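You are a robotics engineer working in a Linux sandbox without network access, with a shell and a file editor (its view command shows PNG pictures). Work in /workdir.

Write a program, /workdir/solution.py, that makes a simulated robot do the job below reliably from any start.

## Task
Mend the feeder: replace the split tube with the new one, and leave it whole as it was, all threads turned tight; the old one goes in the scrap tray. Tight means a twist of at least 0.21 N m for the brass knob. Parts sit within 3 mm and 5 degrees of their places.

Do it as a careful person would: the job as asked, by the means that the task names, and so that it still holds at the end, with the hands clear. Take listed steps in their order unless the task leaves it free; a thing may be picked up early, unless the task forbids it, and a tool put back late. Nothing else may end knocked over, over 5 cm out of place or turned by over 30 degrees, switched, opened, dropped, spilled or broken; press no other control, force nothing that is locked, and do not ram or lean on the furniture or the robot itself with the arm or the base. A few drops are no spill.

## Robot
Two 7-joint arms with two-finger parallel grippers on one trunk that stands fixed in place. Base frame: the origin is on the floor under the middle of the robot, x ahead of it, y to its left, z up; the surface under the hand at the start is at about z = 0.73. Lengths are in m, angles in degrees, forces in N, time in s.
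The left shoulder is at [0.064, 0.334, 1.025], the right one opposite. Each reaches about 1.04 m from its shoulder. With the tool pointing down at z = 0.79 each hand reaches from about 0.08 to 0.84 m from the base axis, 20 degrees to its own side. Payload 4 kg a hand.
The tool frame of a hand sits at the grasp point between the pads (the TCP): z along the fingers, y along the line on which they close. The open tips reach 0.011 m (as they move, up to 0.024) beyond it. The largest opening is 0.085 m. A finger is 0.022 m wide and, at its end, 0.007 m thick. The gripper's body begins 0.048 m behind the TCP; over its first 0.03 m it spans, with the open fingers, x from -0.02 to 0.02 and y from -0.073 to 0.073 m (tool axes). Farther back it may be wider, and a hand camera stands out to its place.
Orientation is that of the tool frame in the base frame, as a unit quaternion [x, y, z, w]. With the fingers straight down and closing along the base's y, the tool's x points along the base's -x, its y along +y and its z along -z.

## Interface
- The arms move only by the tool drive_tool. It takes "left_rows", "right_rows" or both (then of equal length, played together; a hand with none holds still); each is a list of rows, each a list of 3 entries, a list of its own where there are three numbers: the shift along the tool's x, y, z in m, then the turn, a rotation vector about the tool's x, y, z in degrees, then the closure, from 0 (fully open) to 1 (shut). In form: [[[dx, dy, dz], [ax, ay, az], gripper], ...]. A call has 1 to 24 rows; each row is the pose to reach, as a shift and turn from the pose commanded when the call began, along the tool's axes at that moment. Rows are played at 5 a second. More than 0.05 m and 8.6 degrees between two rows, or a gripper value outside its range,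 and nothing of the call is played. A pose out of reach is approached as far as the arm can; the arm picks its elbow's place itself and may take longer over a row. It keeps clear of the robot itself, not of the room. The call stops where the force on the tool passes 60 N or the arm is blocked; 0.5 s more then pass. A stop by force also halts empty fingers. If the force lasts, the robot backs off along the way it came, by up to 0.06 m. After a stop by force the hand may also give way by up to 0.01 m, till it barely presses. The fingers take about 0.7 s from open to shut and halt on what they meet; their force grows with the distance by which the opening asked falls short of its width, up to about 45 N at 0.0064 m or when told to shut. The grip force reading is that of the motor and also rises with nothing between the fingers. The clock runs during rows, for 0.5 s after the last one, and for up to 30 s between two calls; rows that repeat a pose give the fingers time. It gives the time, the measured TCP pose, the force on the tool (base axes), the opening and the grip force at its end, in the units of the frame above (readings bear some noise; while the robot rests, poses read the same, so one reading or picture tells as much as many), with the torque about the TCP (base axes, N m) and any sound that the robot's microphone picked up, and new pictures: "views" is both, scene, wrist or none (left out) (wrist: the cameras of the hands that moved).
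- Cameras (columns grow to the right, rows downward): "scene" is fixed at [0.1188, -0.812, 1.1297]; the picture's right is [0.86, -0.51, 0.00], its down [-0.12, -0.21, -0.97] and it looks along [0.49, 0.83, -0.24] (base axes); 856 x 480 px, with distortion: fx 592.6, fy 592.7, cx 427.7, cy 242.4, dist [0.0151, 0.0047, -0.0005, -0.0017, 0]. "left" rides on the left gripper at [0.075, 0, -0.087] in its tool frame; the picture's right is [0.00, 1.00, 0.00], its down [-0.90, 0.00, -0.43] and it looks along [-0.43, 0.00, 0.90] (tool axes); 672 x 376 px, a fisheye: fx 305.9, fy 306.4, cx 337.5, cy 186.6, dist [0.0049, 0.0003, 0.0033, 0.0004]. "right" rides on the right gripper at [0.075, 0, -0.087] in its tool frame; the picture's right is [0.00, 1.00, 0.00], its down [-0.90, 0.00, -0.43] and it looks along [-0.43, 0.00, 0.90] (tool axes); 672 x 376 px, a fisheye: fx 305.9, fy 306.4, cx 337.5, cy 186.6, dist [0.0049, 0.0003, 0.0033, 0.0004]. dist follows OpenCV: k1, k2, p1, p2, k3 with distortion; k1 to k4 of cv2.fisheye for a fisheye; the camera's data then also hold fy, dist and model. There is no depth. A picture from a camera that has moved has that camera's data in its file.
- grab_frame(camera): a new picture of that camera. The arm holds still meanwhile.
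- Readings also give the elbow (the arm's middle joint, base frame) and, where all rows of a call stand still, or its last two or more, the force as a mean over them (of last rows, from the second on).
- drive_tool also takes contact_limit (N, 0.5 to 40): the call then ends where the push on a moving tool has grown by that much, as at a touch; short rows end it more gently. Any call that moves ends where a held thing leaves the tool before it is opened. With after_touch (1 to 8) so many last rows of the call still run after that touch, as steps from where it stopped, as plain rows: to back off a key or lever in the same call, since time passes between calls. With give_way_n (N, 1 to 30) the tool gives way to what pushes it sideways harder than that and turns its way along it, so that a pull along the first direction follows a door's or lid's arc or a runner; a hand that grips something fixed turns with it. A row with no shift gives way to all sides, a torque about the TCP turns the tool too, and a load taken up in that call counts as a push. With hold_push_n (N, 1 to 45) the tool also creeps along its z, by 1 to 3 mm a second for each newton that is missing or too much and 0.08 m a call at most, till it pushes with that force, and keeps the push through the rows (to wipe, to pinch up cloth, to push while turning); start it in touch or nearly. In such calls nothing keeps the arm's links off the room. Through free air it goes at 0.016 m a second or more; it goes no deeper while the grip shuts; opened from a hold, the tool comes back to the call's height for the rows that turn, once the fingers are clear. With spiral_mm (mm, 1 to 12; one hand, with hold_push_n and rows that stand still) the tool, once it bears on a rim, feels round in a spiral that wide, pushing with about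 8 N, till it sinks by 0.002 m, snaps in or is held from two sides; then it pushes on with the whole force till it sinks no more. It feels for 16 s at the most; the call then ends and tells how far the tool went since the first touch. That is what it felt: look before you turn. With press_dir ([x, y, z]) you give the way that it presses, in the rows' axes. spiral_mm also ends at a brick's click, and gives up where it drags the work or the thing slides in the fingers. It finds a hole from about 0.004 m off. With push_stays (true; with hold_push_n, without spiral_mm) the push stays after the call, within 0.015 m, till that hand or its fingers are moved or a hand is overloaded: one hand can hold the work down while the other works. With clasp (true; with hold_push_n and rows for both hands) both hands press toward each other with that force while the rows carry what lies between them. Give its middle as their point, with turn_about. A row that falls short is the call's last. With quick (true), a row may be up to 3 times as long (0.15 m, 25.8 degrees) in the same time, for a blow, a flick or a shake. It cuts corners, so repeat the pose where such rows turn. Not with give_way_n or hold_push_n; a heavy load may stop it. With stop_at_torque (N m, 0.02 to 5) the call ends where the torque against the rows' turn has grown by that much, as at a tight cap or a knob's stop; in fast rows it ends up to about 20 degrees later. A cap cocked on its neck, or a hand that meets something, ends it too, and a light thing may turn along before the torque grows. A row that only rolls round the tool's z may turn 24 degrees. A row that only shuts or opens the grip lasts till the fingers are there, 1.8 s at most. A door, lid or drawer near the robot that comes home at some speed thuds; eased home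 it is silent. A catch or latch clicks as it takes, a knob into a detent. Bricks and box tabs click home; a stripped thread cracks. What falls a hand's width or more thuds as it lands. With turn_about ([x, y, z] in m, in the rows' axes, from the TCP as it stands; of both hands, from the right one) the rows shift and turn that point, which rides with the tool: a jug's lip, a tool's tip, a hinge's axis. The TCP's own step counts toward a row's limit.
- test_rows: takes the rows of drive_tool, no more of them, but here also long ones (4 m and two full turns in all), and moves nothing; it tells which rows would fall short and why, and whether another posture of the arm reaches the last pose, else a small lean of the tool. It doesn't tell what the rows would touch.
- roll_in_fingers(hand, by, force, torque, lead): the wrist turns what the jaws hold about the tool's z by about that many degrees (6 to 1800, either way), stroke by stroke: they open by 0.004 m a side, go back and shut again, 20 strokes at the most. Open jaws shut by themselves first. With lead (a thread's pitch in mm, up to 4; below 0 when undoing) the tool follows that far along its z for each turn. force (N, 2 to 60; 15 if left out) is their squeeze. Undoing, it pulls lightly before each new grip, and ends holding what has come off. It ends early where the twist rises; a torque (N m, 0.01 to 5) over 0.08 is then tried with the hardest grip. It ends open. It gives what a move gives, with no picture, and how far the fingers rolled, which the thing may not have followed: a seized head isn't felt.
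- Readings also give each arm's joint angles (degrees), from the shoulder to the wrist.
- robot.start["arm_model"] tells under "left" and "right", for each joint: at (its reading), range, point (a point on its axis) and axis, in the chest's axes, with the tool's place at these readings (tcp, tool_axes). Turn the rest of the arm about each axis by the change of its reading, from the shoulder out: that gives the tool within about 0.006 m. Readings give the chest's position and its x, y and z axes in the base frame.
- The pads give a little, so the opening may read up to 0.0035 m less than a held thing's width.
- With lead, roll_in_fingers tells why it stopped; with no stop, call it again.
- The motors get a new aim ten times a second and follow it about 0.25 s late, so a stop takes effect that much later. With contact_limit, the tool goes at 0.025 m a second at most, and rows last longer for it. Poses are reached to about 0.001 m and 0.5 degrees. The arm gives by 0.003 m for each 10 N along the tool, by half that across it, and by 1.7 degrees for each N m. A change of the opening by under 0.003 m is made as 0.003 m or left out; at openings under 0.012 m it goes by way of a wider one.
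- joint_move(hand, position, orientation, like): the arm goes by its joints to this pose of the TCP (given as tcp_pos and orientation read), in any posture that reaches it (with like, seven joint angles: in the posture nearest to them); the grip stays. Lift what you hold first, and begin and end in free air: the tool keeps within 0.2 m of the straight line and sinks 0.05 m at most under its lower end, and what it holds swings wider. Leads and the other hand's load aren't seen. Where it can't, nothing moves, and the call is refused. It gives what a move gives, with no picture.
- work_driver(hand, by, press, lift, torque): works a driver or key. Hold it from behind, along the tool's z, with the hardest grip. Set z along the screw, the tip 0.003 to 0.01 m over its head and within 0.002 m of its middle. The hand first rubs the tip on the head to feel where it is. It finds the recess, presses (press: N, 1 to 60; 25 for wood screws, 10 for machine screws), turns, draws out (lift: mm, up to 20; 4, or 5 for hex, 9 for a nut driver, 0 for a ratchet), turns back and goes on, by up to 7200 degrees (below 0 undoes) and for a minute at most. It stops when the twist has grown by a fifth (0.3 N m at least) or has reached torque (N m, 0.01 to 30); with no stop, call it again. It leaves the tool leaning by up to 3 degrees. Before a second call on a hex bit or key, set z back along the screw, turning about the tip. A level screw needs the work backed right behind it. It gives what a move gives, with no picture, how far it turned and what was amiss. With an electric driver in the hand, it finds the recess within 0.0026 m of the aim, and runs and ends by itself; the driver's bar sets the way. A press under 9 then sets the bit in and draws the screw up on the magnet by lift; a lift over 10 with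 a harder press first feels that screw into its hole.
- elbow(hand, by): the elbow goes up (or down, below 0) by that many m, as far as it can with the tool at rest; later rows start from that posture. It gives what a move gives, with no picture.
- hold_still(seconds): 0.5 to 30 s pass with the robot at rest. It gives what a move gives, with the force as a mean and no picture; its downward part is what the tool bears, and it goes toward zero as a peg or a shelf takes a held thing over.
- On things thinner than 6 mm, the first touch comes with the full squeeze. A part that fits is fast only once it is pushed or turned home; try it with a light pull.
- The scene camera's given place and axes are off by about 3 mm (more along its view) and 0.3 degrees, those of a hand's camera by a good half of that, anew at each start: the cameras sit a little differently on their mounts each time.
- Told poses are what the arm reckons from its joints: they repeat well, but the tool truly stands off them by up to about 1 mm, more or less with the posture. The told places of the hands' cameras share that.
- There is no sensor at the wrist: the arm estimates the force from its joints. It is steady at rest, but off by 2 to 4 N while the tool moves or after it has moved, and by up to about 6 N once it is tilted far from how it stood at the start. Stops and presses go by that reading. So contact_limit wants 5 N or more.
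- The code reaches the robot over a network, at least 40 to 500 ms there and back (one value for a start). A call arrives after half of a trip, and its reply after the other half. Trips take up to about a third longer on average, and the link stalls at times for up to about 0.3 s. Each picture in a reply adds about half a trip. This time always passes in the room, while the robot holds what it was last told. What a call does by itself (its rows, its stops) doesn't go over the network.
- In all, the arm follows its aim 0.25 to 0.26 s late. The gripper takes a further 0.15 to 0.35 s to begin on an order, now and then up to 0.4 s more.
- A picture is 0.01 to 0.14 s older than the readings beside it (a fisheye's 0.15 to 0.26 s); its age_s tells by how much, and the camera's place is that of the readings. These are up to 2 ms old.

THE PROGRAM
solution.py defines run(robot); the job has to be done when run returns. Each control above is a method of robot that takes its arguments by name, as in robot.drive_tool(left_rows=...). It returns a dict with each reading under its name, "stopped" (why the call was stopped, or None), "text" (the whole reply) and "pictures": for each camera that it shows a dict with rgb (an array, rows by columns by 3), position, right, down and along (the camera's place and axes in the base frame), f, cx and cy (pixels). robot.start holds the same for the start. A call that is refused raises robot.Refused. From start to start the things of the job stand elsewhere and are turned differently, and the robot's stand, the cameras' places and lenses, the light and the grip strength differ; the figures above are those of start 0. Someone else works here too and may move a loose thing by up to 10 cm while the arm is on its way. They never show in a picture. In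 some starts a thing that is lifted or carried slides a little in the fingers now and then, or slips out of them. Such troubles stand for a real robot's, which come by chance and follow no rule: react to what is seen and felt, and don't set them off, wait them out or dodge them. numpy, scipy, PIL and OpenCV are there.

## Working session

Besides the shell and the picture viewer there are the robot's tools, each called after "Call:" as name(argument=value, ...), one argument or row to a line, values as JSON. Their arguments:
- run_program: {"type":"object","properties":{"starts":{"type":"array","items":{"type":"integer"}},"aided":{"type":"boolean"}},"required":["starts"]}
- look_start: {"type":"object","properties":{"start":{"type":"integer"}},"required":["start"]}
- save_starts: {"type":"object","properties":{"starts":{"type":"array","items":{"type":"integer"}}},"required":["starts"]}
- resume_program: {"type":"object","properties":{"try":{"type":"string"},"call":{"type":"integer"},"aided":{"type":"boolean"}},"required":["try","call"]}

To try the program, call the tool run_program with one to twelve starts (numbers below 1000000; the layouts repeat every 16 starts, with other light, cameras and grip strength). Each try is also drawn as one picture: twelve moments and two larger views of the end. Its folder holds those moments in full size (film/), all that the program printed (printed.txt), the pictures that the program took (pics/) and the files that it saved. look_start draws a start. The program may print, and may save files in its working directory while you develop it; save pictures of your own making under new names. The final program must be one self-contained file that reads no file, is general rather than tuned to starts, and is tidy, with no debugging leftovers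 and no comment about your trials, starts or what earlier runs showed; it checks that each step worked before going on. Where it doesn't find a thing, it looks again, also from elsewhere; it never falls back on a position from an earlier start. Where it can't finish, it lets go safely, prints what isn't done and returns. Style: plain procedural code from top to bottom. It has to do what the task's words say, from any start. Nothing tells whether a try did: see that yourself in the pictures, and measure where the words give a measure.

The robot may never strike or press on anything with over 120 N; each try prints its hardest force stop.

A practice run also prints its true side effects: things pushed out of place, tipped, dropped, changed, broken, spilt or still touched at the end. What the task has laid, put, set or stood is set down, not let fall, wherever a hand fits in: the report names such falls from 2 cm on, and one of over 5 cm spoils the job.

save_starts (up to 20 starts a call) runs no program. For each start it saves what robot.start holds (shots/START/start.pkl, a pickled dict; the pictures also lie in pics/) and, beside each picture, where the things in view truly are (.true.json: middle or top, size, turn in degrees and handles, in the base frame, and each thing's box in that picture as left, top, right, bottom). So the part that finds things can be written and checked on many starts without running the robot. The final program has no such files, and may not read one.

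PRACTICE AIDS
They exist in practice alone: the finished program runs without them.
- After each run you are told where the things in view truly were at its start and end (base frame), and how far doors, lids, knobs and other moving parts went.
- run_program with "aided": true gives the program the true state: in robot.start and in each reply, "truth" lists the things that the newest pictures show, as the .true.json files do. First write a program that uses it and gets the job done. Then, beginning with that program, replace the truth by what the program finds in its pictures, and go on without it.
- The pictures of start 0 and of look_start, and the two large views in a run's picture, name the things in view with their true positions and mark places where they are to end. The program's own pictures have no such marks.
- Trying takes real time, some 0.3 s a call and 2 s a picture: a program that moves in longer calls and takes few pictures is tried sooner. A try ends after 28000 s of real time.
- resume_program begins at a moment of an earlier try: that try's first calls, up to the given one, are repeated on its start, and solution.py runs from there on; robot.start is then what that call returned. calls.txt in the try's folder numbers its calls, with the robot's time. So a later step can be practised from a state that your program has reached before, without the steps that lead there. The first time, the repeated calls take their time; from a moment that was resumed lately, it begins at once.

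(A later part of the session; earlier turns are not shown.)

```bash
cd /workdir; for d in $(ls -dt runs/* | head -4); do echo == $d; grep -v settle $d/printed.txt | cut -c1-170 | grep -E "MOVED|held|!|enter|end|pull"; done
```

```text
== runs/014_start3
  ! 4 9.6 ['right hand out of reach, approached as far as the arm can: row 4 (row 4: joint 6, 7 at its end (1 is at the shoulder); short by 0.001 m and 7.0 degrees)']
  MOVED 47 136.5 brass knob [0.654, 0.028, 0.918] [0.654, 0.028, 0.922] 0 L [0.6542, 0.0275, 0.9342] R [0.107, -0.1479, 1.1282]
pull 0.0039000000000000146
  held 48 137.8 brass knob [-0.2, -0.0, 13.1, 0.0] w 0.0296 tcp [0.6539, 0.0281, 0.9551]
  held 62 158.4 copper roof [0.3, -0.1, 30.9, 0.0] w 0.0272 tcp [0.6538, 0.028, 0.9719]
  held 75 177.0 wooden collar [-0.1, -0.2, 20.7, 0.0] w 0.0556 tcp [0.654, 0.0278, 0.9547]
  held 90 196.7 split tube [-22.2, 0.0, 27.3, 0.0] w 0.0553 tcp [0.6536, 0.0283, 1.0052]
  ! 103 213.8 ['right hand out of reach, approached as far as the arm can: row 3 (row 3: joint 4 at its end (1 is at the shoulder); short by 0.006 m and 0.0 degrees)']
  ! 105 215.1 ['right hand out of reach, approached as far as the arm can: row 1 (row 1: joint 4 at its end (1 is at the shoulder); short by 0.009 m and 0.0 degrees)']
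  ! 106 215.9 ['right hand out of reach, approached as far as the arm can: row 1 (row 1: joint 4 at its end (1 is at the shoulder); short by 0.034 m and 0.0 degrees)']
  ! 107 216.8 ['right hand out of reach, approached as far as the arm can: row 1 (row 1: joint 4 at its end (1 is at the shoulder); short by 0.034 m and 0.0 degrees)']
  ! 108 217.7 ['right hand out of reach, approached as far as the arm can: row 1 (row 1: joint 4 at its end (1 is at the shoulder); short by 0.034 m and 0.0 degrees)']
  ! 110 220.9 ['right hand out of reach, approached as far as the arm can: row 4 (row 4: joint 6, 7 at its end (1 is at the shoulder); short by 0.017 m and 0.0 degrees)']
  held 110 220.9 new tube [-281.1, -403.9, 55.1, 0.0] w 0.0 tcp [0.2639, -0.4149, 1.0088]
  ! 112 222.2 ['right hand out of reach, approached as far as the arm can: row 1 (row 1: joint 6, 7 at its end (1 is at the shoulder); short by 0.043 m and 3.0 degrees)']
  held 112 222.2 new tube [-280.9, -401.9, 53.2, 0.0] w 0.0 tcp [0.2659, -0.4152, 1.0077]
  held 115 225.7 new tube [-186.6, -399.7, -58.2, 0.0] w 0.0 tcp [0.2658, -0.4138, 0.8638]
  ! 117 226.9 ['right hand out of reach, approached as far as the arm can: row 1 (row 1: joint 4 at its end (1 is at the shoulder); short by 0.021 m and 0.0 degrees)']
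  ! 118 228.4 ['right hand out of reach, approached as far as the arm can: row 4 (row 4: joint 4 at its end (1 is at the shoulder); short by 0.005 m and 0.0 degrees)']
  held 118 228.4 new tube [-179.5, -397.4, -69.8, 0.0] w 0.0 tcp [0.267, -0.4133, 0.8522]
  ! 123 235.9 ["right hand out of reach, approached as far as the arm can: row 11 (row 11: the arm would meet the robot's body; short by 0.015 m and 1.0 degrees)"]
  held 133 250.7 wooden collar [-0.5, -0.3, 21.2, 0.0] w 0.0553 tcp [0.5405, 0.1795, 0.9552]
enter False [0.6542 0.0283 0.9197]
  MOVED 143 262.8 wooden collar [0.654, 0.028, 0.839] [0.654, 0.028, 0.774] 1 L [0.6531, 0.0285, 0.8599] R [0.0362, -0.0415, 1.1625]
  held 153 274.9 copper roof [-0.7, -0.4, 32.4, 0.0] w 0.0272 tcp [0.4503, 0.0493, 0.9724]
enter False [0.6542 0.0282 0.9369]
  MOVED 162 287.4 copper roof [0.654, 0.028, 0.866] [0.654, 0.028, 0.806] 1 L [0.6541, 0.028, 0.8982] R [0.0362, -0.0415, 1.1625]
  held 173 299.3 brass knob [-0.9, -0.1, 12.7, 0.0] w 0.0296 tcp [0.5106, -0.0907, 0.9557]
enter True [0.6534 0.0288 0.9299]
  ! 210 425.7 ['fingers rolled: 122.0', 'strokes: 3', 'stopped: the twist at the wrist rose to the torque asked for']
end 432.6 214
== runs/014_start4
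  ! 4 7.5 ['right hand out of reach, approached as far as the arm can: row 3 (row 3: joint 6, 7 at its end (1 is at the shoulder); short by 0.002 m and 4.0 degrees)']
  ! 5 8.6 ['right hand out of reach, approached as far as the arm can: row 2 (row 2: joint 6, 7 at its end (1 is at the shoulder); short by 0.034 m and 8.0 degrees)']
  ! 7 9.9 ['right hand out of reach, approached as far as the arm can: row 1 (row 1: joint 6, 7 at its end (1 is at the shoulder); short by 0.022 m and 2.0 degrees)']
  ! 11 12.7 ['right hand out of reach, approached as far as the arm can: row 1 (row 1: joint 6, 7 at its end (1 is at the shoulder); short by 0.001 m and 18.0 degrees)']
  ! 18 25.4 ['right hand out of reach, approached as far as the arm can: row 2 (row 2: joint 4 at its end (1 is at the shoulder); short by 0.018 m and 0.0 degrees)']
  ! 21 34.2 ['right hand out of reach, approached as far as the arm can: row 13 (row 13: joint 4, 7 at its end (1 is at the shoulder); short by 0.0 m and 20.0 degrees)']
pull 0.0036999999999999256
  ! 51 145.3 ['right hand out of reach, approached as far as the arm can: row 1 (row 1: joint 4, 7 at its end (1 is at the shoulder); short by 0.008 m and 0.0 degrees)']
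  held 51 145.3 brass knob [121.4, -295.6, 24.1, 0.0] w 0.0 tcp [0.4827, 0.2119, 0.9116]
  held 53 149.6 brass knob [-269.5, 172.2, 23.4, 0.0] w 0.0 tcp [0.4827, 0.2121, 0.9122]
  held 54 151.9 brass knob [-209.6, 254.8, 22.1, 0.0] w 0.0 tcp [0.3366, 0.098, 0.9226]
  held 55 153.7 brass knob [-206.0, 254.8, -149.1, 0.0] w 0.0 tcp [0.3349, 0.0843, 0.7537]
  held 56 154.9 brass knob [-205.6, 255.6, -147.1, 0.0] w 0.0 tcp [0.3351, 0.0838, 0.7539]
  ! 61 162.9 ['right hand out of reach, approached as far as the arm can: row 5 (row 5: joint 4 at its end (1 is at the shoulder); short by 0.01 m and 1.0 degrees)']
  ! 64 167.8 ['right hand out of reach, approached as far as the arm can: row 2 (row 2: joint 4 at its end (1 is at the shoulder); short by 0.041 m and 0.0 degrees)']
  ! 65 169.9 ['right hand out of reach, approached as far as the arm can: row 1 (row 1: joint 4 at its end (1 is at the shoulder); short by 0.033 m and 0.0 degrees)']
  ! 66 171.9 ['right hand out of reach, approached as far as the arm can: row 1 (row 1: joint 4 at its end (1 is at the shoulder); short by 0.032 m and 0.0 degrees)']
  ! 68 175.0 ['right hand out of reach, approached as far as the arm can: row 2 (row 2: joint 4 at its end (1 is at the shoulder); short by 0.01 m and 0.0 degrees)']
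  held 68 175.0 copper roof [-254.0, 120.0, 43.3, 0.0] w 0.0 tcp [0.5292, 0.1894, 0.9041]
  held 70 177.7 copper roof [-73.3, 32.3, 44.3, 0.0] w 0.0 tcp [0.6111, 0.0021, 0.9153]
  ! 71 179.3 ['stops so far: 1, the hardest at 68 N', 'stopped in row 4 (right hand): the force on the tool passed its limit at 68 N (the readings are from after the stop
  held 71 179.3 copper roof [-83.3, 27.5, -32.7, 0.0] w 0.0 tcp [0.6211, 0.0041, 0.8387]
  ! 72 181.3 ['stops so far: 1, the hardest at 68 N']
  held 72 181.3 copper roof [-85.1, 31.2, -58.2, 0.0] w 0.0 tcp [0.6194, 0.0057, 0.8127]
  ! 73 182.9 ['stops so far: 1, the hardest at 68 N']
  ! 74 184.0 ['stops so far: 1, the hardest at 68 N']
  ! 76 186.6 ['stops so far: 1, the hardest at 68 N']
  ! 77 189.5 ['stops so far: 1, the hardest at 68 N']
  ! 79 192.4 ['stops so far: 1, the hardest at 68 N']
  ! 80 194.4 ['right hand out of reach, approached as far as the arm can: row 2 (row 2: joint 4 at its end (1 is at the shoulder); short by 0.042 m and 0.0 degrees)', 'st
  ! 81 196.1 ['right hand out of reach, approached as far as the arm can: row 1 (row 1: joint 4 at its end (1 is at the shoulder); short by 0.034 m and 0.0 degrees)', 'st
  ! 82 197.8 ['right hand out of reach, approached as far as the arm can: row 1 (row 1: joint 4 at its end (1 is at the shoulder); short by 0.033 m and 0.0 degrees)', 'st
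  ! 83 199.8 ['stops so far: 1, the hardest at 68 N']
  ! 84 201.3 ['right hand out of reach, approached as far as the arm can: row 4 (row 4: joint 4 at its end (1 is at the shoulder); short by 0.01 m and 0.0 degrees)', 'sto
  ! 86 205.0 ['stops so far: 1, the hardest at 68 N']
  ! 87 206.5 ['stops so far: 2, the hardest at 68 N', 'stopped in row 4 (right hand): the force on the tool passed its limit at 60 N (the readings are from after the stop
  ! 88 207.5 ['stops so far: 2, the hardest at 68 N']
  ! 89 210.0 ['stops so far: 2, the hardest at 68 N']
  ! 90 211.3 ['stops so far: 2, the hardest at 68 N']
  MOVED 91 211.3 wooden collar [0.615, -0.08, 0.843] [0.618, -0.083, 0.843] 0 L [0.42, 0.3596, 1.1302] R [0.3899, 0.1669, 0.8218]
  ! 92 213.2 ['stops so far: 2, the hardest at 68 N']
  ! 93 214.1 ['stops so far: 2, the hardest at 68 N']
  ! 94 217.0 ['stops so far: 2, the hardest at 68 N']
  ! 95 221.3 ['stops so far: 2, the hardest at 68 N']
  ! 97 223.7 ['stops so far: 2, the hardest at 68 N']
  ! 99 225.8 ['stops so far: 3, the hardest at 72 N', 'stopped in row 4 (left hand): the force on the tool passed its limit at 72 N (the readings are from after the stop)
  ! 100 226.7 ['stops so far: 3, the hardest at 72 N']
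  ! 101 227.7 ['stops so far: 3, the hardest at 72 N']
  ! 102 228.6 ['stops so far: 3, the hardest at 72 N']
  ! 103 232.3 ['stops so far: 3, the hardest at 72 N']
  ! 104 234.6 ['stops so far: 3, the hardest at 72 N']
  MOVED 104 234.6 feeder dish [0.618, -0.083, 0.819] [0.607, -0.073, 0.916] 1 L [0.6121, -0.077, 0.9987] R [0.7018, -0.1376, 1.1606]
  MOVED 104 234.6 wooden collar [0.618, -0.083, 0.843] [0.608, -0.073, 0.94] 1 L [0.6121, -0.077, 0.9987] R [0.7018, -0.1376, 1.1606]
  MOVED 104 234.6 copper roof [0.618, -0.083, 0.875] [0.608, -0.074, 0.972] 1 L [0.6121, -0.077, 0.9987] R [0.7018, -0.1376, 1.1606]
  MOVED 104 234.6 brass knob [0.618, -0.083, 0.909] [0.609, -0.074, 1.006] 1 L [0.6121, -0.077, 0.9987] R [0.7018, -0.1376, 1.1606]
  held 104 234.6 split tube [-80.5, -0.9, 77.8, 1.0] w 0.0293 tcp [0.6121, -0.077, 0.9987]
  ! 106 238.6 ['stops so far: 3, the hardest at 72 N']
  MOVED 106 238.6 feeder dish [0.608, -0.073, 0.917] [0.716, 0.304, 0.914] 2 L [0.7233, 0.3046, 0.997] R [0.7018, -0.1374, 1.1606]
  MOVED 106 238.6 wooden collar [0.608, -0.073, 0.94] [0.717, 0.304, 0.938] 2 L [0.7233, 0.3046, 0.997] R [0.7018, -0.1374, 1.1606]
  MOVED 106 238.6 copper roof [0.609, -0.074, 0.972] [0.718, 0.304, 0.97] 2 L [0.7233, 0.3046, 0.997] R [0.7018, -0.1374, 1.1606]
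  MOVED 106 238.6 brass knob [0.609, -0.074, 1.007] [0.719, 0.305, 1.005] 2 L [0.7233, 0.3046, 0.997] R [0.7018, -0.1374, 1.1606]
  ! 107 240.7 ['stops so far: 4, the hardest at 72 N', 'stopped in row 3 (left hand): the arm was blocked (hand on something outside); the commanded pose is now the measu
  MOVED 107 240.7 feeder dish [0.716, 0.304, 0.914] [0.728, 0.303, 0.854] 0 L [0.7336, 0.3023, 0.9363] R [0.7016, -0.1376, 1.1609]
  MOVED 107 240.7 wooden collar [0.717, 0.304, 0.938] [0.728, 0.303, 0.878] 0 L [0.7336, 0.3023, 0.9363] R [0.7016, -0.1376, 1.1609]
  MOVED 107 240.7 copper roof [0.718, 0.304, 0.97] [0.728, 0.303, 0.91] 0 L [0.7336, 0.3023, 0.9363] R [0.7016, -0.1376, 1.1609]
  MOVED 107 240.7 brass knob [0.719, 0.305, 1.005] [0.728, 0.303, 0.945] 0 L [0.7336, 0.3023, 0.9363] R [0.7016, -0.1376, 1.1609]
  held 107 240.7 split tube [-83.6, -1.2, 73.7, 0.0] w 0.0293 tcp [0.7336, 0.3023, 0.9363]
  MOVED 107 240.7 scrap tray [0.73, 0.3, 0.747] [0.74, 0.303, 0.747] 0 L [0.7336, 0.3023, 0.9363] R [0.7016, -0.1376, 1.1609]
  ! 109 242.4 ['stops so far: 5, the hardest at 89 N', 'stopped in row 3 (left hand): the force on the tool passed its limit at 89 N (the readings are from after the stop
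  MOVED 109 242.4 feeder dish [0.728, 0.303, 0.854] [0.75, 0.303, 0.854] 0 L [0.7583, 0.3023, 0.9341] R [0.7017, -0.1373, 1.161]
  MOVED 109 242.4 wooden collar [0.728, 0.303, 0.878] [0.75, 0.303, 0.878] 0 L [0.7583, 0.3023, 0.9341] R [0.7017, -0.1373, 1.161]
  MOVED 109 242.4 copper roof [0.728, 0.302, 0.91] [0.751, 0.302, 0.91] 0 L [0.7583, 0.3023, 0.9341] R [0.7017, -0.1373, 1.161]
  MOVED 109 242.4 brass knob [0.728, 0.303, 0.945] [0.751, 0.303, 0.945] 0 L [0.7583, 0.3023, 0.9341] R [0.7017, -0.1373, 1.161]
  held 109 242.4 split tube [-90.0, -1.0, 62.2, 0.0] w 0.0293 tcp [0.7583, 0.3023, 0.9341]
  MOVED 109 242.4 scrap tray [0.74, 0.303, 0.747] [0.762, 0.304, 0.747] 0 L [0.7583, 0.3023, 0.9341] R [0.7017, -0.1373, 1.161]
  ! 110 243.7 ['stops so far: 5, the hardest at 89 N']
  ! 111 246.2 ['stops so far: 5, the hardest at 89 N']
  ! 112 247.2 ['stops so far: 5, the hardest at 89 N']
  ! 114 250.8 ['stops so far: 5, the hardest at 89 N']
  ! 115 254.8 ['right hand out of reach, approached as far as the arm can: row 11 (row 11: joint 4 at its end (1 is at the shoulder); short by 0.044 m and 2.0 degrees)', 
  ! 117 256.8 ['stops so far: 5, the hardest at 89 N']
  ! 119 259.3 ['stops so far: 6, the hardest at 89 N', 'stopped in row 4 (right hand): the arm was blocked (hand on something outside); the commanded pose is now the meas
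  ! 120 261.8 ['right hand out of reach, approached as far as the arm can: row 2 (row 2: joint 4 at its end (1 is at the shoulder); short by 0.023 m and 0.0 degrees)', 's
  MOVED 120 261.8 feeder dish [0.75, 0.303, 0.854] [0.782, 0.298, 0.854] 0 L [0.415, 0.3624, 1.0682] R [0.7755, 0.2318, 0.9065]
  MOVED 120 261.8 copper roof [0.751, 0.302, 0.91] [0.783, 0.298, 0.91] 0 L [0.415, 0.3624, 1.0682] R [0.7755, 0.2318, 0.9065]
  MOVED 120 261.8 brass knob [0.75, 0.303, 0.944] [0.782, 0.298, 0.944] 0 L [0.415, 0.3624, 1.0682] R [0.7755, 0.2318, 0.9065]
  MOVED 120 261.8 split tube [0.75, 0.303, 0.825] [0.782, 0.298, 0.825] 0 L [0.415, 0.3624, 1.0682] R [0.7755, 0.2318, 0.9065]
  MOVED 120 261.8 scrap tray [0.762, 0.304, 0.747] [0.793, 0.301, 0.747] 0 L [0.415, 0.3624, 1.0682] R [0.7755, 0.2318, 0.9065]
  ! 121 263.4 ['right hand out of reach, approached as far as the arm can: row 1 (row 1: joint 4 at its end (1 is at the shoulder); short by 0.039 m and 0.0 degrees)', 's
  ! 122 265.0 ['right hand out of reach, approached as far as the arm can: row 1 (row 1: joint 4 at its end (1 is at the shoulder); short by 0.039 m and 0.0 degrees)', 's
  ! 123 267.0 ['stops so far: 6, the hardest at 89 N']
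  MOVED 123 267.0 feeder dish [0.782, 0.298, 0.854] [0.812, 0.304, 0.854] 0 L [0.4149, 0.3624, 1.0682] R [0.7829, 0.2251, 0.9091]
  MOVED 123 267.0 copper roof [0.783, 0.298, 0.91] [0.813, 0.304, 0.91] 0 L [0.4149, 0.3624, 1.0682] R [0.7829, 0.2251, 0.9091]
  MOVED 123 267.0 brass knob [0.782, 0.298, 0.944] [0.812, 0.304, 0.944] 0 L [0.4149, 0.3624, 1.0682] R [0.7829, 0.2251, 0.9091]
  MOVED 123 267.0 split tube [0.782, 0.298, 0.825] [0.812, 0.304, 0.825] 0 L [0.4149, 0.3624, 1.0682] R [0.7829, 0.2251, 0.9091]
  MOVED 123 267.0 scrap tray [0.794, 0.301, 0.747] [0.823, 0.309, 0.747] 0 L [0.4149, 0.3624, 1.0682] R [0.7829, 0.2251, 0.9091]
  ! 124 268.8 ['right hand out of reach, approached as far as the arm can: row 3 (row 3: joint 4 at its end (1 is at the shoulder); short by 0.036 m and 0.0 degrees)', 's
  held 124 268.8 new tube [-379.0, 94.7, -56.7, 0.0] w 0.0 tcp [0.7699, 0.225, 0.9757]
  ! 126 271.8 ['stops so far: 6, the hardest at 89 N']
  held 126 271.8 new tube [-274.9, 155.3, 30.4, 0.0] w 0.0 tcp [0.6426, 0.0993, 0.9558]
  ! 128 274.7 ['right hand out of reach, approached as far as the arm can: row 9 (row 9: the arm would meet the other arm; short by 0.046 m and 0.0 degrees)', 'stops so f
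  held 128 274.7 new tube [-476.1, 369.8, -147.8, 0.0] w 0.0 tcp [0.4801, 0.3984, 0.9254]
< truncated lines 137-343 >
... -17.7, 1.0] w 0.0553 tcp [0.7605, -0.2193, 1.0225]
  ! 131 271.4 ['right hand out of reach, approached as far as the arm can: row 7 (row 7: joint 4 at its end (1 is at the shoulder); short by 0.036 m and 0.0 degrees)', 's
  ! 132 273.7 ['stops so far: 6, the hardest at 74 N']
  ! 134 275.1 ['stops so far: 6, the hardest at 74 N']
  ! 135 277.3 ['stops so far: 6, the hardest at 74 N']
  ! 136 278.8 ['stops so far: 6, the hardest at 74 N']
  MOVED 136 278.8 new tube [0.944, -0.028, 0.888] [0.832, 0.006, 0.758] 90 L [0.4195, 0.3603, 1.1299] R [0.9438, -0.0277, 0.8595]
  ! 137 280.3 ['stops so far: 6, the hardest at 74 N']
  ! 139 282.1 ['stops so far: 6, the hardest at 74 N']
  ! 140 283.1 ['right hand out of reach, approached as far as the arm can: row 1 (row 1: joint 4 at its end (1 is at the shoulder); short by 0.002 m and 7.0 degrees)', 's
  ! 141 284.4 ['stops so far: 6, the hardest at 74 N']
  ! 143 288.8 ['stops so far: 6, the hardest at 74 N']
== runs/014_start13
  ! 4 7.6 ['right hand out of reach, approached as far as the arm can: row 4 (row 4: joint 6, 7 at its end (1 is at the shoulder); short by 0.001 m and 19.0 degrees)']
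  ! 5 9.0 ['right hand out of reach, approached as far as the arm can: row 4 (row 4: joint 6, 7 at its end (1 is at the shoulder); short by 0.03 m and 8.0 degrees)']
  ! 7 10.6 ['right hand out of reach, approached as far as the arm can: row 4 (row 4: joint 6, 7 at its end (1 is at the shoulder); short by 0.032 m and 3.0 degrees)']
  ! 11 12.6 ['right hand out of reach, approached as far as the arm can: row 1 (row 1: joint 6, 7 at its end (1 is at the shoulder); short by 0.001 m and 18.0 degrees)']
  ! 17 28.9 ['right hand out of reach, approached as far as the arm can: row 6 (row 6: the arm would meet the other arm; short by 0.013 m and 0.0 degrees)']
  ! 18 29.7 ['right hand out of reach, approached as far as the arm can: row 1 (row 1: the arm would meet the other arm; short by 0.043 m and 0.0 degrees)']
  ! 21 32.7 ["right hand out of reach, approached as far as the arm can: row 2 (row 2: the arm would meet the robot's body; short by 0.0 m and 3.0 degrees)"]
  ! 23 35.0 ['stops so far: 1', "stopped in row 2 (right hand): the arm was blocked (hand on the robot's body); the commanded pose is now the measured one"]
  ! 24 36.6 ['stops so far: 1']
  ! 25 37.5 ['stops so far: 1']
  ! 26 38.9 ['stops so far: 1']
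  ! 27 40.5 ['stops so far: 2', "stopped in row 3 (right hand): the arm was blocked (arm near the robot's body); the commanded pose is now the measured one"]
  ! 28 42.1 ['stops so far: 2']
  ! 29 43.0 ['stops so far: 2']
  ! 30 44.4 ['stops so far: 2']
  ! 31 45.1 ['stops so far: 3', "stopped in row 1 (right hand): the arm was blocked (arm near the robot's body); the commanded pose is now the measured one"]
  ! 32 46.7 ['stops so far: 3']
  ! 33 47.5 ['stops so far: 3']
  ! 34 49.2 ['stops so far: 3']
  ! 35 51.5 ["right hand out of reach, approached as far as the arm can: row 4 (row 4: the arm would meet the robot's body; short by 0.0 m and 16.0 degrees)", 'stops so f
  ! 36 53.5 ['stops so far: 3']
  ! 37 57.2 ['right hand out of reach, approached as far as the arm can: row 8 (row 8: the arm would meet the other arm; short by 0.0 m and 18.0 degrees)', 'stops so far:
  ! 38 58.9 ['stops so far: 3']
  ! 39 59.7 ["right hand out of reach, approached as far as the arm can: row 1 (row 1: the arm would meet the robot's body; short by 0.0 m and 14.0 degrees)", 'stops so f
  ! 40 61.2 ['stops so far: 3']
  ! 41 62.1 ['right hand out of reach, approached as far as the arm can: row 1 (row 1: the arm would meet the other arm; short by 0.0 m and 14.0 degrees)', 'stops so far:
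  ! 42 63.6 ['stops so far: 3']
  ! 43 64.5 ["right hand out of reach, approached as far as the arm can: row 1 (row 1: the arm would meet the robot's body; short by 0.0 m and 14.0 degrees)", 'stops so f
  ! 44 65.9 ['stops so far: 3']
  ! 45 66.8 ['right hand out of reach, approached as far as the arm can: row 1 (row 1: the arm would meet the other arm; short by 0.0 m and 14.0 degrees)', 'stops so far:
  ! 46 68.3 ['stops so far: 3']
  ! 47 69.2 ["right hand out of reach, approached as far as the arm can: row 1 (row 1: the arm would meet the robot's body; short by 0.0 m and 14.0 degrees)", 'stops so f
  ! 48 70.6 ['stops so far: 3']
  ! 49 71.6 ['right hand out of reach, approached as far as the arm can: row 1 (row 1: the arm would meet the other arm; short by 0.0 m and 14.0 degrees)', 'stops so far:
  ! 50 72.4 ['stops so far: 3']
pull 0.0013999999999999568
  ! 51 73.2 ['stops so far: 3']
  ! 52 74.6 ['stops so far: 3']
  ! 53 75.6 ["right hand out of reach, approached as far as the arm can: row 1 (row 1: the arm would meet the robot's body; short by 0.0 m and 14.0 degrees)", 'stops so f
  ! 54 77.2 ['stops so far: 3']
  ! 55 78.2 ['right hand out of reach, approached as far as the arm can: row 1 (row 1: the arm would meet the other arm; short by 0.0 m and 14.0 degrees)', 'stops so far:
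  ! 56 79.0 ['stops so far: 3']
pull 0.0040999999999999925
  ! 57 79.8 ['right hand out of reach, approached as far as the arm can: row 1 (row 1: the arm would meet the other arm; short by 0.01 m and 0.0 degrees)', 'stops so far:
  held 57 79.8 brass knob [-35.3, 702.1, -6.7, 0.0] w 0.0 tcp [0.1116, 0.214, 0.8421]
  ! 59 83.8 ['stops so far: 3']
  held 59 83.8 brass knob [431.8, -555.3, -6.1, 0.0] w 0.0 tcp [0.1114, 0.2144, 0.8425]
  ! 60 84.6 ['right hand out of reach, approached as far as the arm can: row 1 (row 1: the arm would meet the other arm; short by 0.038 m and 3.0 degrees)', 'stops so far
  ! 61 85.6 ['right hand out of reach, approached as far as the arm can: row 2 (row 2: the arm would meet the other arm; short by 0.034 m and 0.0 degrees)', 'stops so far
  held 61 85.6 brass knob [433.6, -556.5, -44.9, 0.0] w 0.0 tcp [0.1091, 0.2083, 0.8028]
  ! 62 86.6 ['right hand out of reach, approached as far as the arm can: row 2 (row 2: the arm would meet the other arm; short by 0.007 m and 0.0 degrees)', 'stops so far
  held 62 86.6 brass knob [433.3, -556.6, -47.0, 0.0] w 0.0 tcp [0.109, 0.2079, 0.8019]
  ! 63 88.0 ['stops so far: 3']
  ! 64 89.2 ['right hand out of reach, approached as far as the arm can: row 2 (row 2: the arm would meet the other arm; short by 0.025 m and 0.0 degrees)', 'stops so far
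  ! 66 90.2 ['right hand out of reach, approached as far as the arm can: row 1 (row 1: the arm would meet the other arm; short by 0.035 m and 0.0 degrees)', 'stops so far
  ! 67 91.8 ['stops so far: 3']
  ! 69 93.2 ['stops so far: 3']
  ! 70 96.2 ["right hand out of reach, approached as far as the arm can: row 11 (row 11: the arm would meet the robot's body; short by 0.042 m and 0.0 degrees)", 'stops s
  ! 71 97.0 ["right hand out of reach, approached as far as the arm can: row 1 (row 1: the arm would meet the robot's body; short by 0.044 m and 0.0 degrees)", 'stops so 
  ! 72 97.8 ["right hand out of reach, approached as far as the arm can: row 1 (row 1: the arm would meet the robot's body; short by 0.044 m and 0.0 degrees)", 'stops so 
  ! 73 99.8 ['stops so far: 3']
  ! 74 101.8 ['stops so far: 3']
  held 74 101.8 copper roof [140.3, -602.0, 125.5, 0.0] w 0.0 tcp [0.0874, -0.2092, 1.0278]
  ! 76 103.9 ['stops so far: 3']
  held 76 103.9 copper roof [328.2, -324.1, 123.9, 0.0] w 0.0 tcp [0.245, -0.0796, 0.9977]
  ! 77 105.3 ['stops so far: 3']
  held 77 105.3 copper roof [327.9, -323.8, -51.0, 0.0] w 0.0 tcp [0.2401, -0.1139, 0.8263]
  ! 78 107.2 ['stops so far: 3']
  held 78 107.2 copper roof [327.6, -323.7, -72.7, 0.0] w 0.0 tcp [0.2399, -0.1184, 0.8039]
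  ! 79 108.6 ['stops so far: 3']
  ! 80 109.8 ['stops so far: 3']
  ! 82 111.3 ['stops so far: 3']
  ! 83 113.3 ['stops so far: 3']
  ! 85 114.7 ["right hand out of reach, approached as far as the arm can: row 3 (row 3: the arm would meet the robot's body; short by 0.006 m and 0.0 degrees)", 'stops so
  ! 86 115.5 ["right hand out of reach, approached as far as the arm can: row 1 (row 1: the arm would meet the robot's body; short by 0.044 m and 0.0 degrees)", 'stops so
  ! 87 116.3 ["right hand out of reach, approached as far as the arm can: row 1 (row 1: the arm would meet the robot's body; short by 0.044 m and 0.0 degrees)", 'stops so
  ! 88 117.2 ["right hand out of reach, approached as far as the arm can: row 1 (row 1: the arm would meet the robot's body; short by 0.044 m and 0.0 degrees)", 'stops so
  ! 89 119.0 ['stops so far: 3']
  ! 90 121.6 ['stops so far: 3']
  ! 92 123.6 ['stops so far: 3']
  ! 93 125.0 ['stops so far: 3']
  ! 94 126.9 ['stops so far: 3']
  ! 95 128.7 ['stops so far: 3']
  ! 96 129.9 ['stops so far: 3']
  ! 98 131.3 ['stops so far: 3']
  ! 99 132.1 ['stops so far: 3']
  ! 100 134.3 ["right hand out of reach, approached as far as the arm can: row 3 (row 3: the arm would meet the robot's body; short by 0.039 m and 6.0 degrees)", 'stops s
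  ! 101 137.7 ['stops so far: 3']
  ! 103 139.2 ['stops so far: 3']
  ! 105 141.3 ['stops so far: 4', 'stopped in row 4 (left hand): the arm was blocked; the commanded pose is now the measured one']
  ! 106 142.2 ['stops so far: 4']
  ! 107 143.0 ['stops so far: 4']
  ! 108 143.8 ['stops so far: 4']
  ! 109 145.4 ['stops so far: 4', 'stopped in row 1 (left hand): the held thing left the tool; the commanded pose is now the measured one']
  ! 110 147.8 ['stops so far: 5', 'stopped in row 7 (left hand): the arm was blocked (hand on something outside); the commanded pose is now the measured one']
  MOVED 110 147.8 feeder dish [0.699, -0.168, 0.819] [0.685, -0.156, 0.822] 2 L [0.6882, -0.1586, 0.9071] R [0.0781, 0.0576, 1.0573]
  MOVED 110 147.8 copper roof [0.699, -0.168, 0.875] [0.687, -0.157, 0.878] 2 L [0.6882, -0.1586, 0.9071] R [0.0781, 0.0576, 1.0573]
  MOVED 110 147.8 brass knob [0.699, -0.168, 0.909] [0.687, -0.159, 0.912] 2 L [0.6882, -0.1586, 0.9071] R [0.0781, 0.0576, 1.0573]
  held 110 147.8 split tube [-73.8, 1.6, 87.2, 2.0] w 0.0293 tcp [0.6882, -0.1586, 0.9071]
  ! 112 150.2 ['stops so far: 5']
  MOVED 112 150.2 feeder dish [0.685, -0.156, 0.822] [0.72, 0.157, 0.931] 2 L [0.7199, 0.1542, 1.0169] R [0.0788, 0.0571, 1.0574]
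  MOVED 112 150.2 copper roof [0.687, -0.157, 0.878] [0.719, 0.156, 0.986] 2 L [0.7199, 0.1542, 1.0169] R [0.0788, 0.0571, 1.0574]
  MOVED 112 150.2 brass knob [0.687, -0.159, 0.912] [0.718, 0.154, 1.021] 2 L [0.7199, 0.1542, 1.0169] R [0.0788, 0.0571, 1.0574]
  held 112 150.2 split tube [-71.2, 0.9, 91.6, 2.0] w 0.0293 tcp [0.7199, 0.1542, 1.0169]
  MOVED 112 150.2 scrap tray [0.73, 0.15, 0.747] [0.746, 0.236, 0.747] 0 L [0.7199, 0.1542, 1.0169] R [0.0788, 0.0571, 1.0574]
  ! 113 151.9 ['stops so far: 6', 'stopped in row 3 (left hand): the arm was blocked (hand on something outside); the commanded pose is now the measured one']
  MOVED 113 151.9 feeder dish [0.72, 0.157, 0.931] [0.722, 0.161, 0.854] 2 L [0.7235, 0.1583, 0.9399] R [0.0787, 0.0573, 1.0574]
  MOVED 113 151.9 copper roof [0.719, 0.156, 0.986] [0.721, 0.159, 0.91] 2 L [0.7235, 0.1583, 0.9399] R [0.0787, 0.0573, 1.0574]
  MOVED 113 151.9 brass knob [0.718, 0.154, 1.021] [0.721, 0.158, 0.944] 2 L [0.7235, 0.1583, 0.9399] R [0.0787, 0.0573, 1.0574]
  held 113 151.9 split tube [-76.2, 1.2, 86.1, 2.0] w 0.0293 tcp [0.7235, 0.1583, 0.9399]
  ! 115 153.5 ['stops so far: 7, the hardest at 82 N', 'stopped in row 4 (left hand): the force on the tool passed its limit at 82 N (the readings are from after the stop
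  MOVED 115 153.5 feeder dish [0.722, 0.161, 0.854] [0.748, 0.206, 0.854] 2 L [0.7503, 0.2037, 0.9371] R [0.0788, 0.0572, 1.0575]
  MOVED 115 153.5 copper roof [0.721, 0.159, 0.91] [0.748, 0.205, 0.91] 2 L [0.7503, 0.2037, 0.9371] R [0.0788, 0.0572, 1.0575]
  MOVED 115 153.5 brass knob [0.721, 0.158, 0.944] [0.748, 0.203, 0.944] 2 L [0.7503, 0.2037, 0.9371] R [0.0788, 0.0572, 1.0575]
  held 115 153.5 split tube [-83.0, 1.8, 75.5, 2.0] w 0.0288 tcp [0.7503, 0.2037, 0.9371]
  MOVED 115 153.5 scrap tray [0.747, 0.236, 0.747] [0.775, 0.28, 0.747] 0 L [0.7503, 0.2037, 0.9371] R [0.0788, 0.0572, 1.0575]
  ! 116 154.8 ['stops so far: 7, the hardest at 82 N']
  ! 117 157.3 ['stops so far: 7, the hardest at 82 N']
  MOVED 117 157.3 copper roof [0.748, 0.205, 0.91] [0.749, 0.208, 0.91] 0 L [0.7509, 0.2045, 0.9369] R [0.0785, 0.0572, 1.0574]
  MOVED 117 157.3 brass knob [0.748, 0.204, 0.944] [0.749, 0.208, 0.944] 0 L [0.7509, 0.2045, 0.9369] R [0.0785, 0.0572, 1.0574]
  ! 118 158.3 ['stops so far: 7, the hardest at 82 N']
  ! 120 160.9 ['stops so far: 7, the hardest at 82 N']
  ! 121 162.9 ['stops so far: 7, the hardest at 82 N']
  ! 123 164.3 ['stops so far: 7, the hardest at 82 N']
  ! 125 165.9 ["right hand out of reach, approached as far as the arm can: row 4 (row 4: the arm would meet the robot's body; short by 0.017 m and 0.0 degrees)", 'stops s
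  ! 126 166.7 ["right hand out of reach, approached as far as the arm can: row 1 (row 1: the arm would meet the robot's body; short by 0.027 m and 0.0 degrees)", 'stops s
  ! 127 167.5 ["right hand out of reach, approached as far as the arm can: row 1 (row 1: the arm would meet the robot's body; short by 0.043 m and 0.0 degrees)", 'stops s
  ! 128 168.4 ["right hand out of reach, approached as far as the arm can: row 1 (row 1: the arm would meet the robot's body; short by 0.043 m and 0.0 degrees)", 'stops s
  ! 129 170.2 ['stops so far: 7, the hardest at 82 N']
  ! 130 172.0 ['stops so far: 7, the hardest at 82 N']
  held 130 172.0 new tube [277.9, -76.7, 262.9, 0.0] w 0.0 tcp [0.2551, 0.0168, 0.9048]
  ! 132 173.6 ['stops so far: 7, the hardest at 82 N']
  held 132 173.6 new tube [166.5, -87.8, 169.4, 0.0] w 0.0 tcp [0.3436, -0.0916, 0.8677]
  ! 134 177.1 ['stops so far: 7, the hardest at 82 N']
  held 134 177.1 new tube [55.0, 262.8, 76.0, 0.0] w 0.0 tcp [0.694, 0.0424, 0.8124]
  ! 135 179.2 ['stops so far: 8, the hardest at 82 N', 'stopped in row 8 (right hand): the force on the tool passed its limit at 71 N (the readings are from after the sto
  held 135 179.2 new tube [96.8, 262.5, 34.3, 0.0] w 0.0 tcp [0.6811, 0.0535, 0.7563]
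  ! 137 180.8 ['stops so far: 8, the hardest at 82 N']
  held 137 180.8 new tube [43.2, 262.9, 95.5, 0.0] w 0.0 tcp [0.6966, 0.041, 0.8367]
  ! 138 182.8 ['stops so far: 8, the hardest at 82 N']
  held 138 182.8 new tube [57.8, 263.0, 78.4, 0.0] w 0.0 tcp [0.6927, 0.0444, 0.8143]
  ! 139 184.4 ['stops so far: 8, the hardest at 82 N']
  ! 140 186.0 ['right hand out of reach, approached as far as the arm can: row 2 (row 2: joint 4 at its end (1 is at the shoulder); short by 0.035 m and 0.0 degrees)', 's
  ! 142 188.0 ['right hand out of reach, approached as far as the arm can: row 2 (row 2: joint 3, 4 at its end (1 is at the shoulder); short by 0.025 m and 0.0 degrees)',
  ! 143 189.1 ['right hand out of reach, approached as far as the arm can: row 1 (row 1: joint 4 at its end (1 is at the shoulder); short by 0.001 m and 4.0 degrees)', 's
  ! 144 189.9 ['stops so far: 8, the hardest at 82 N']
  ! 146 193.1 ['stops so far: 8, the hardest at 82 N']
```

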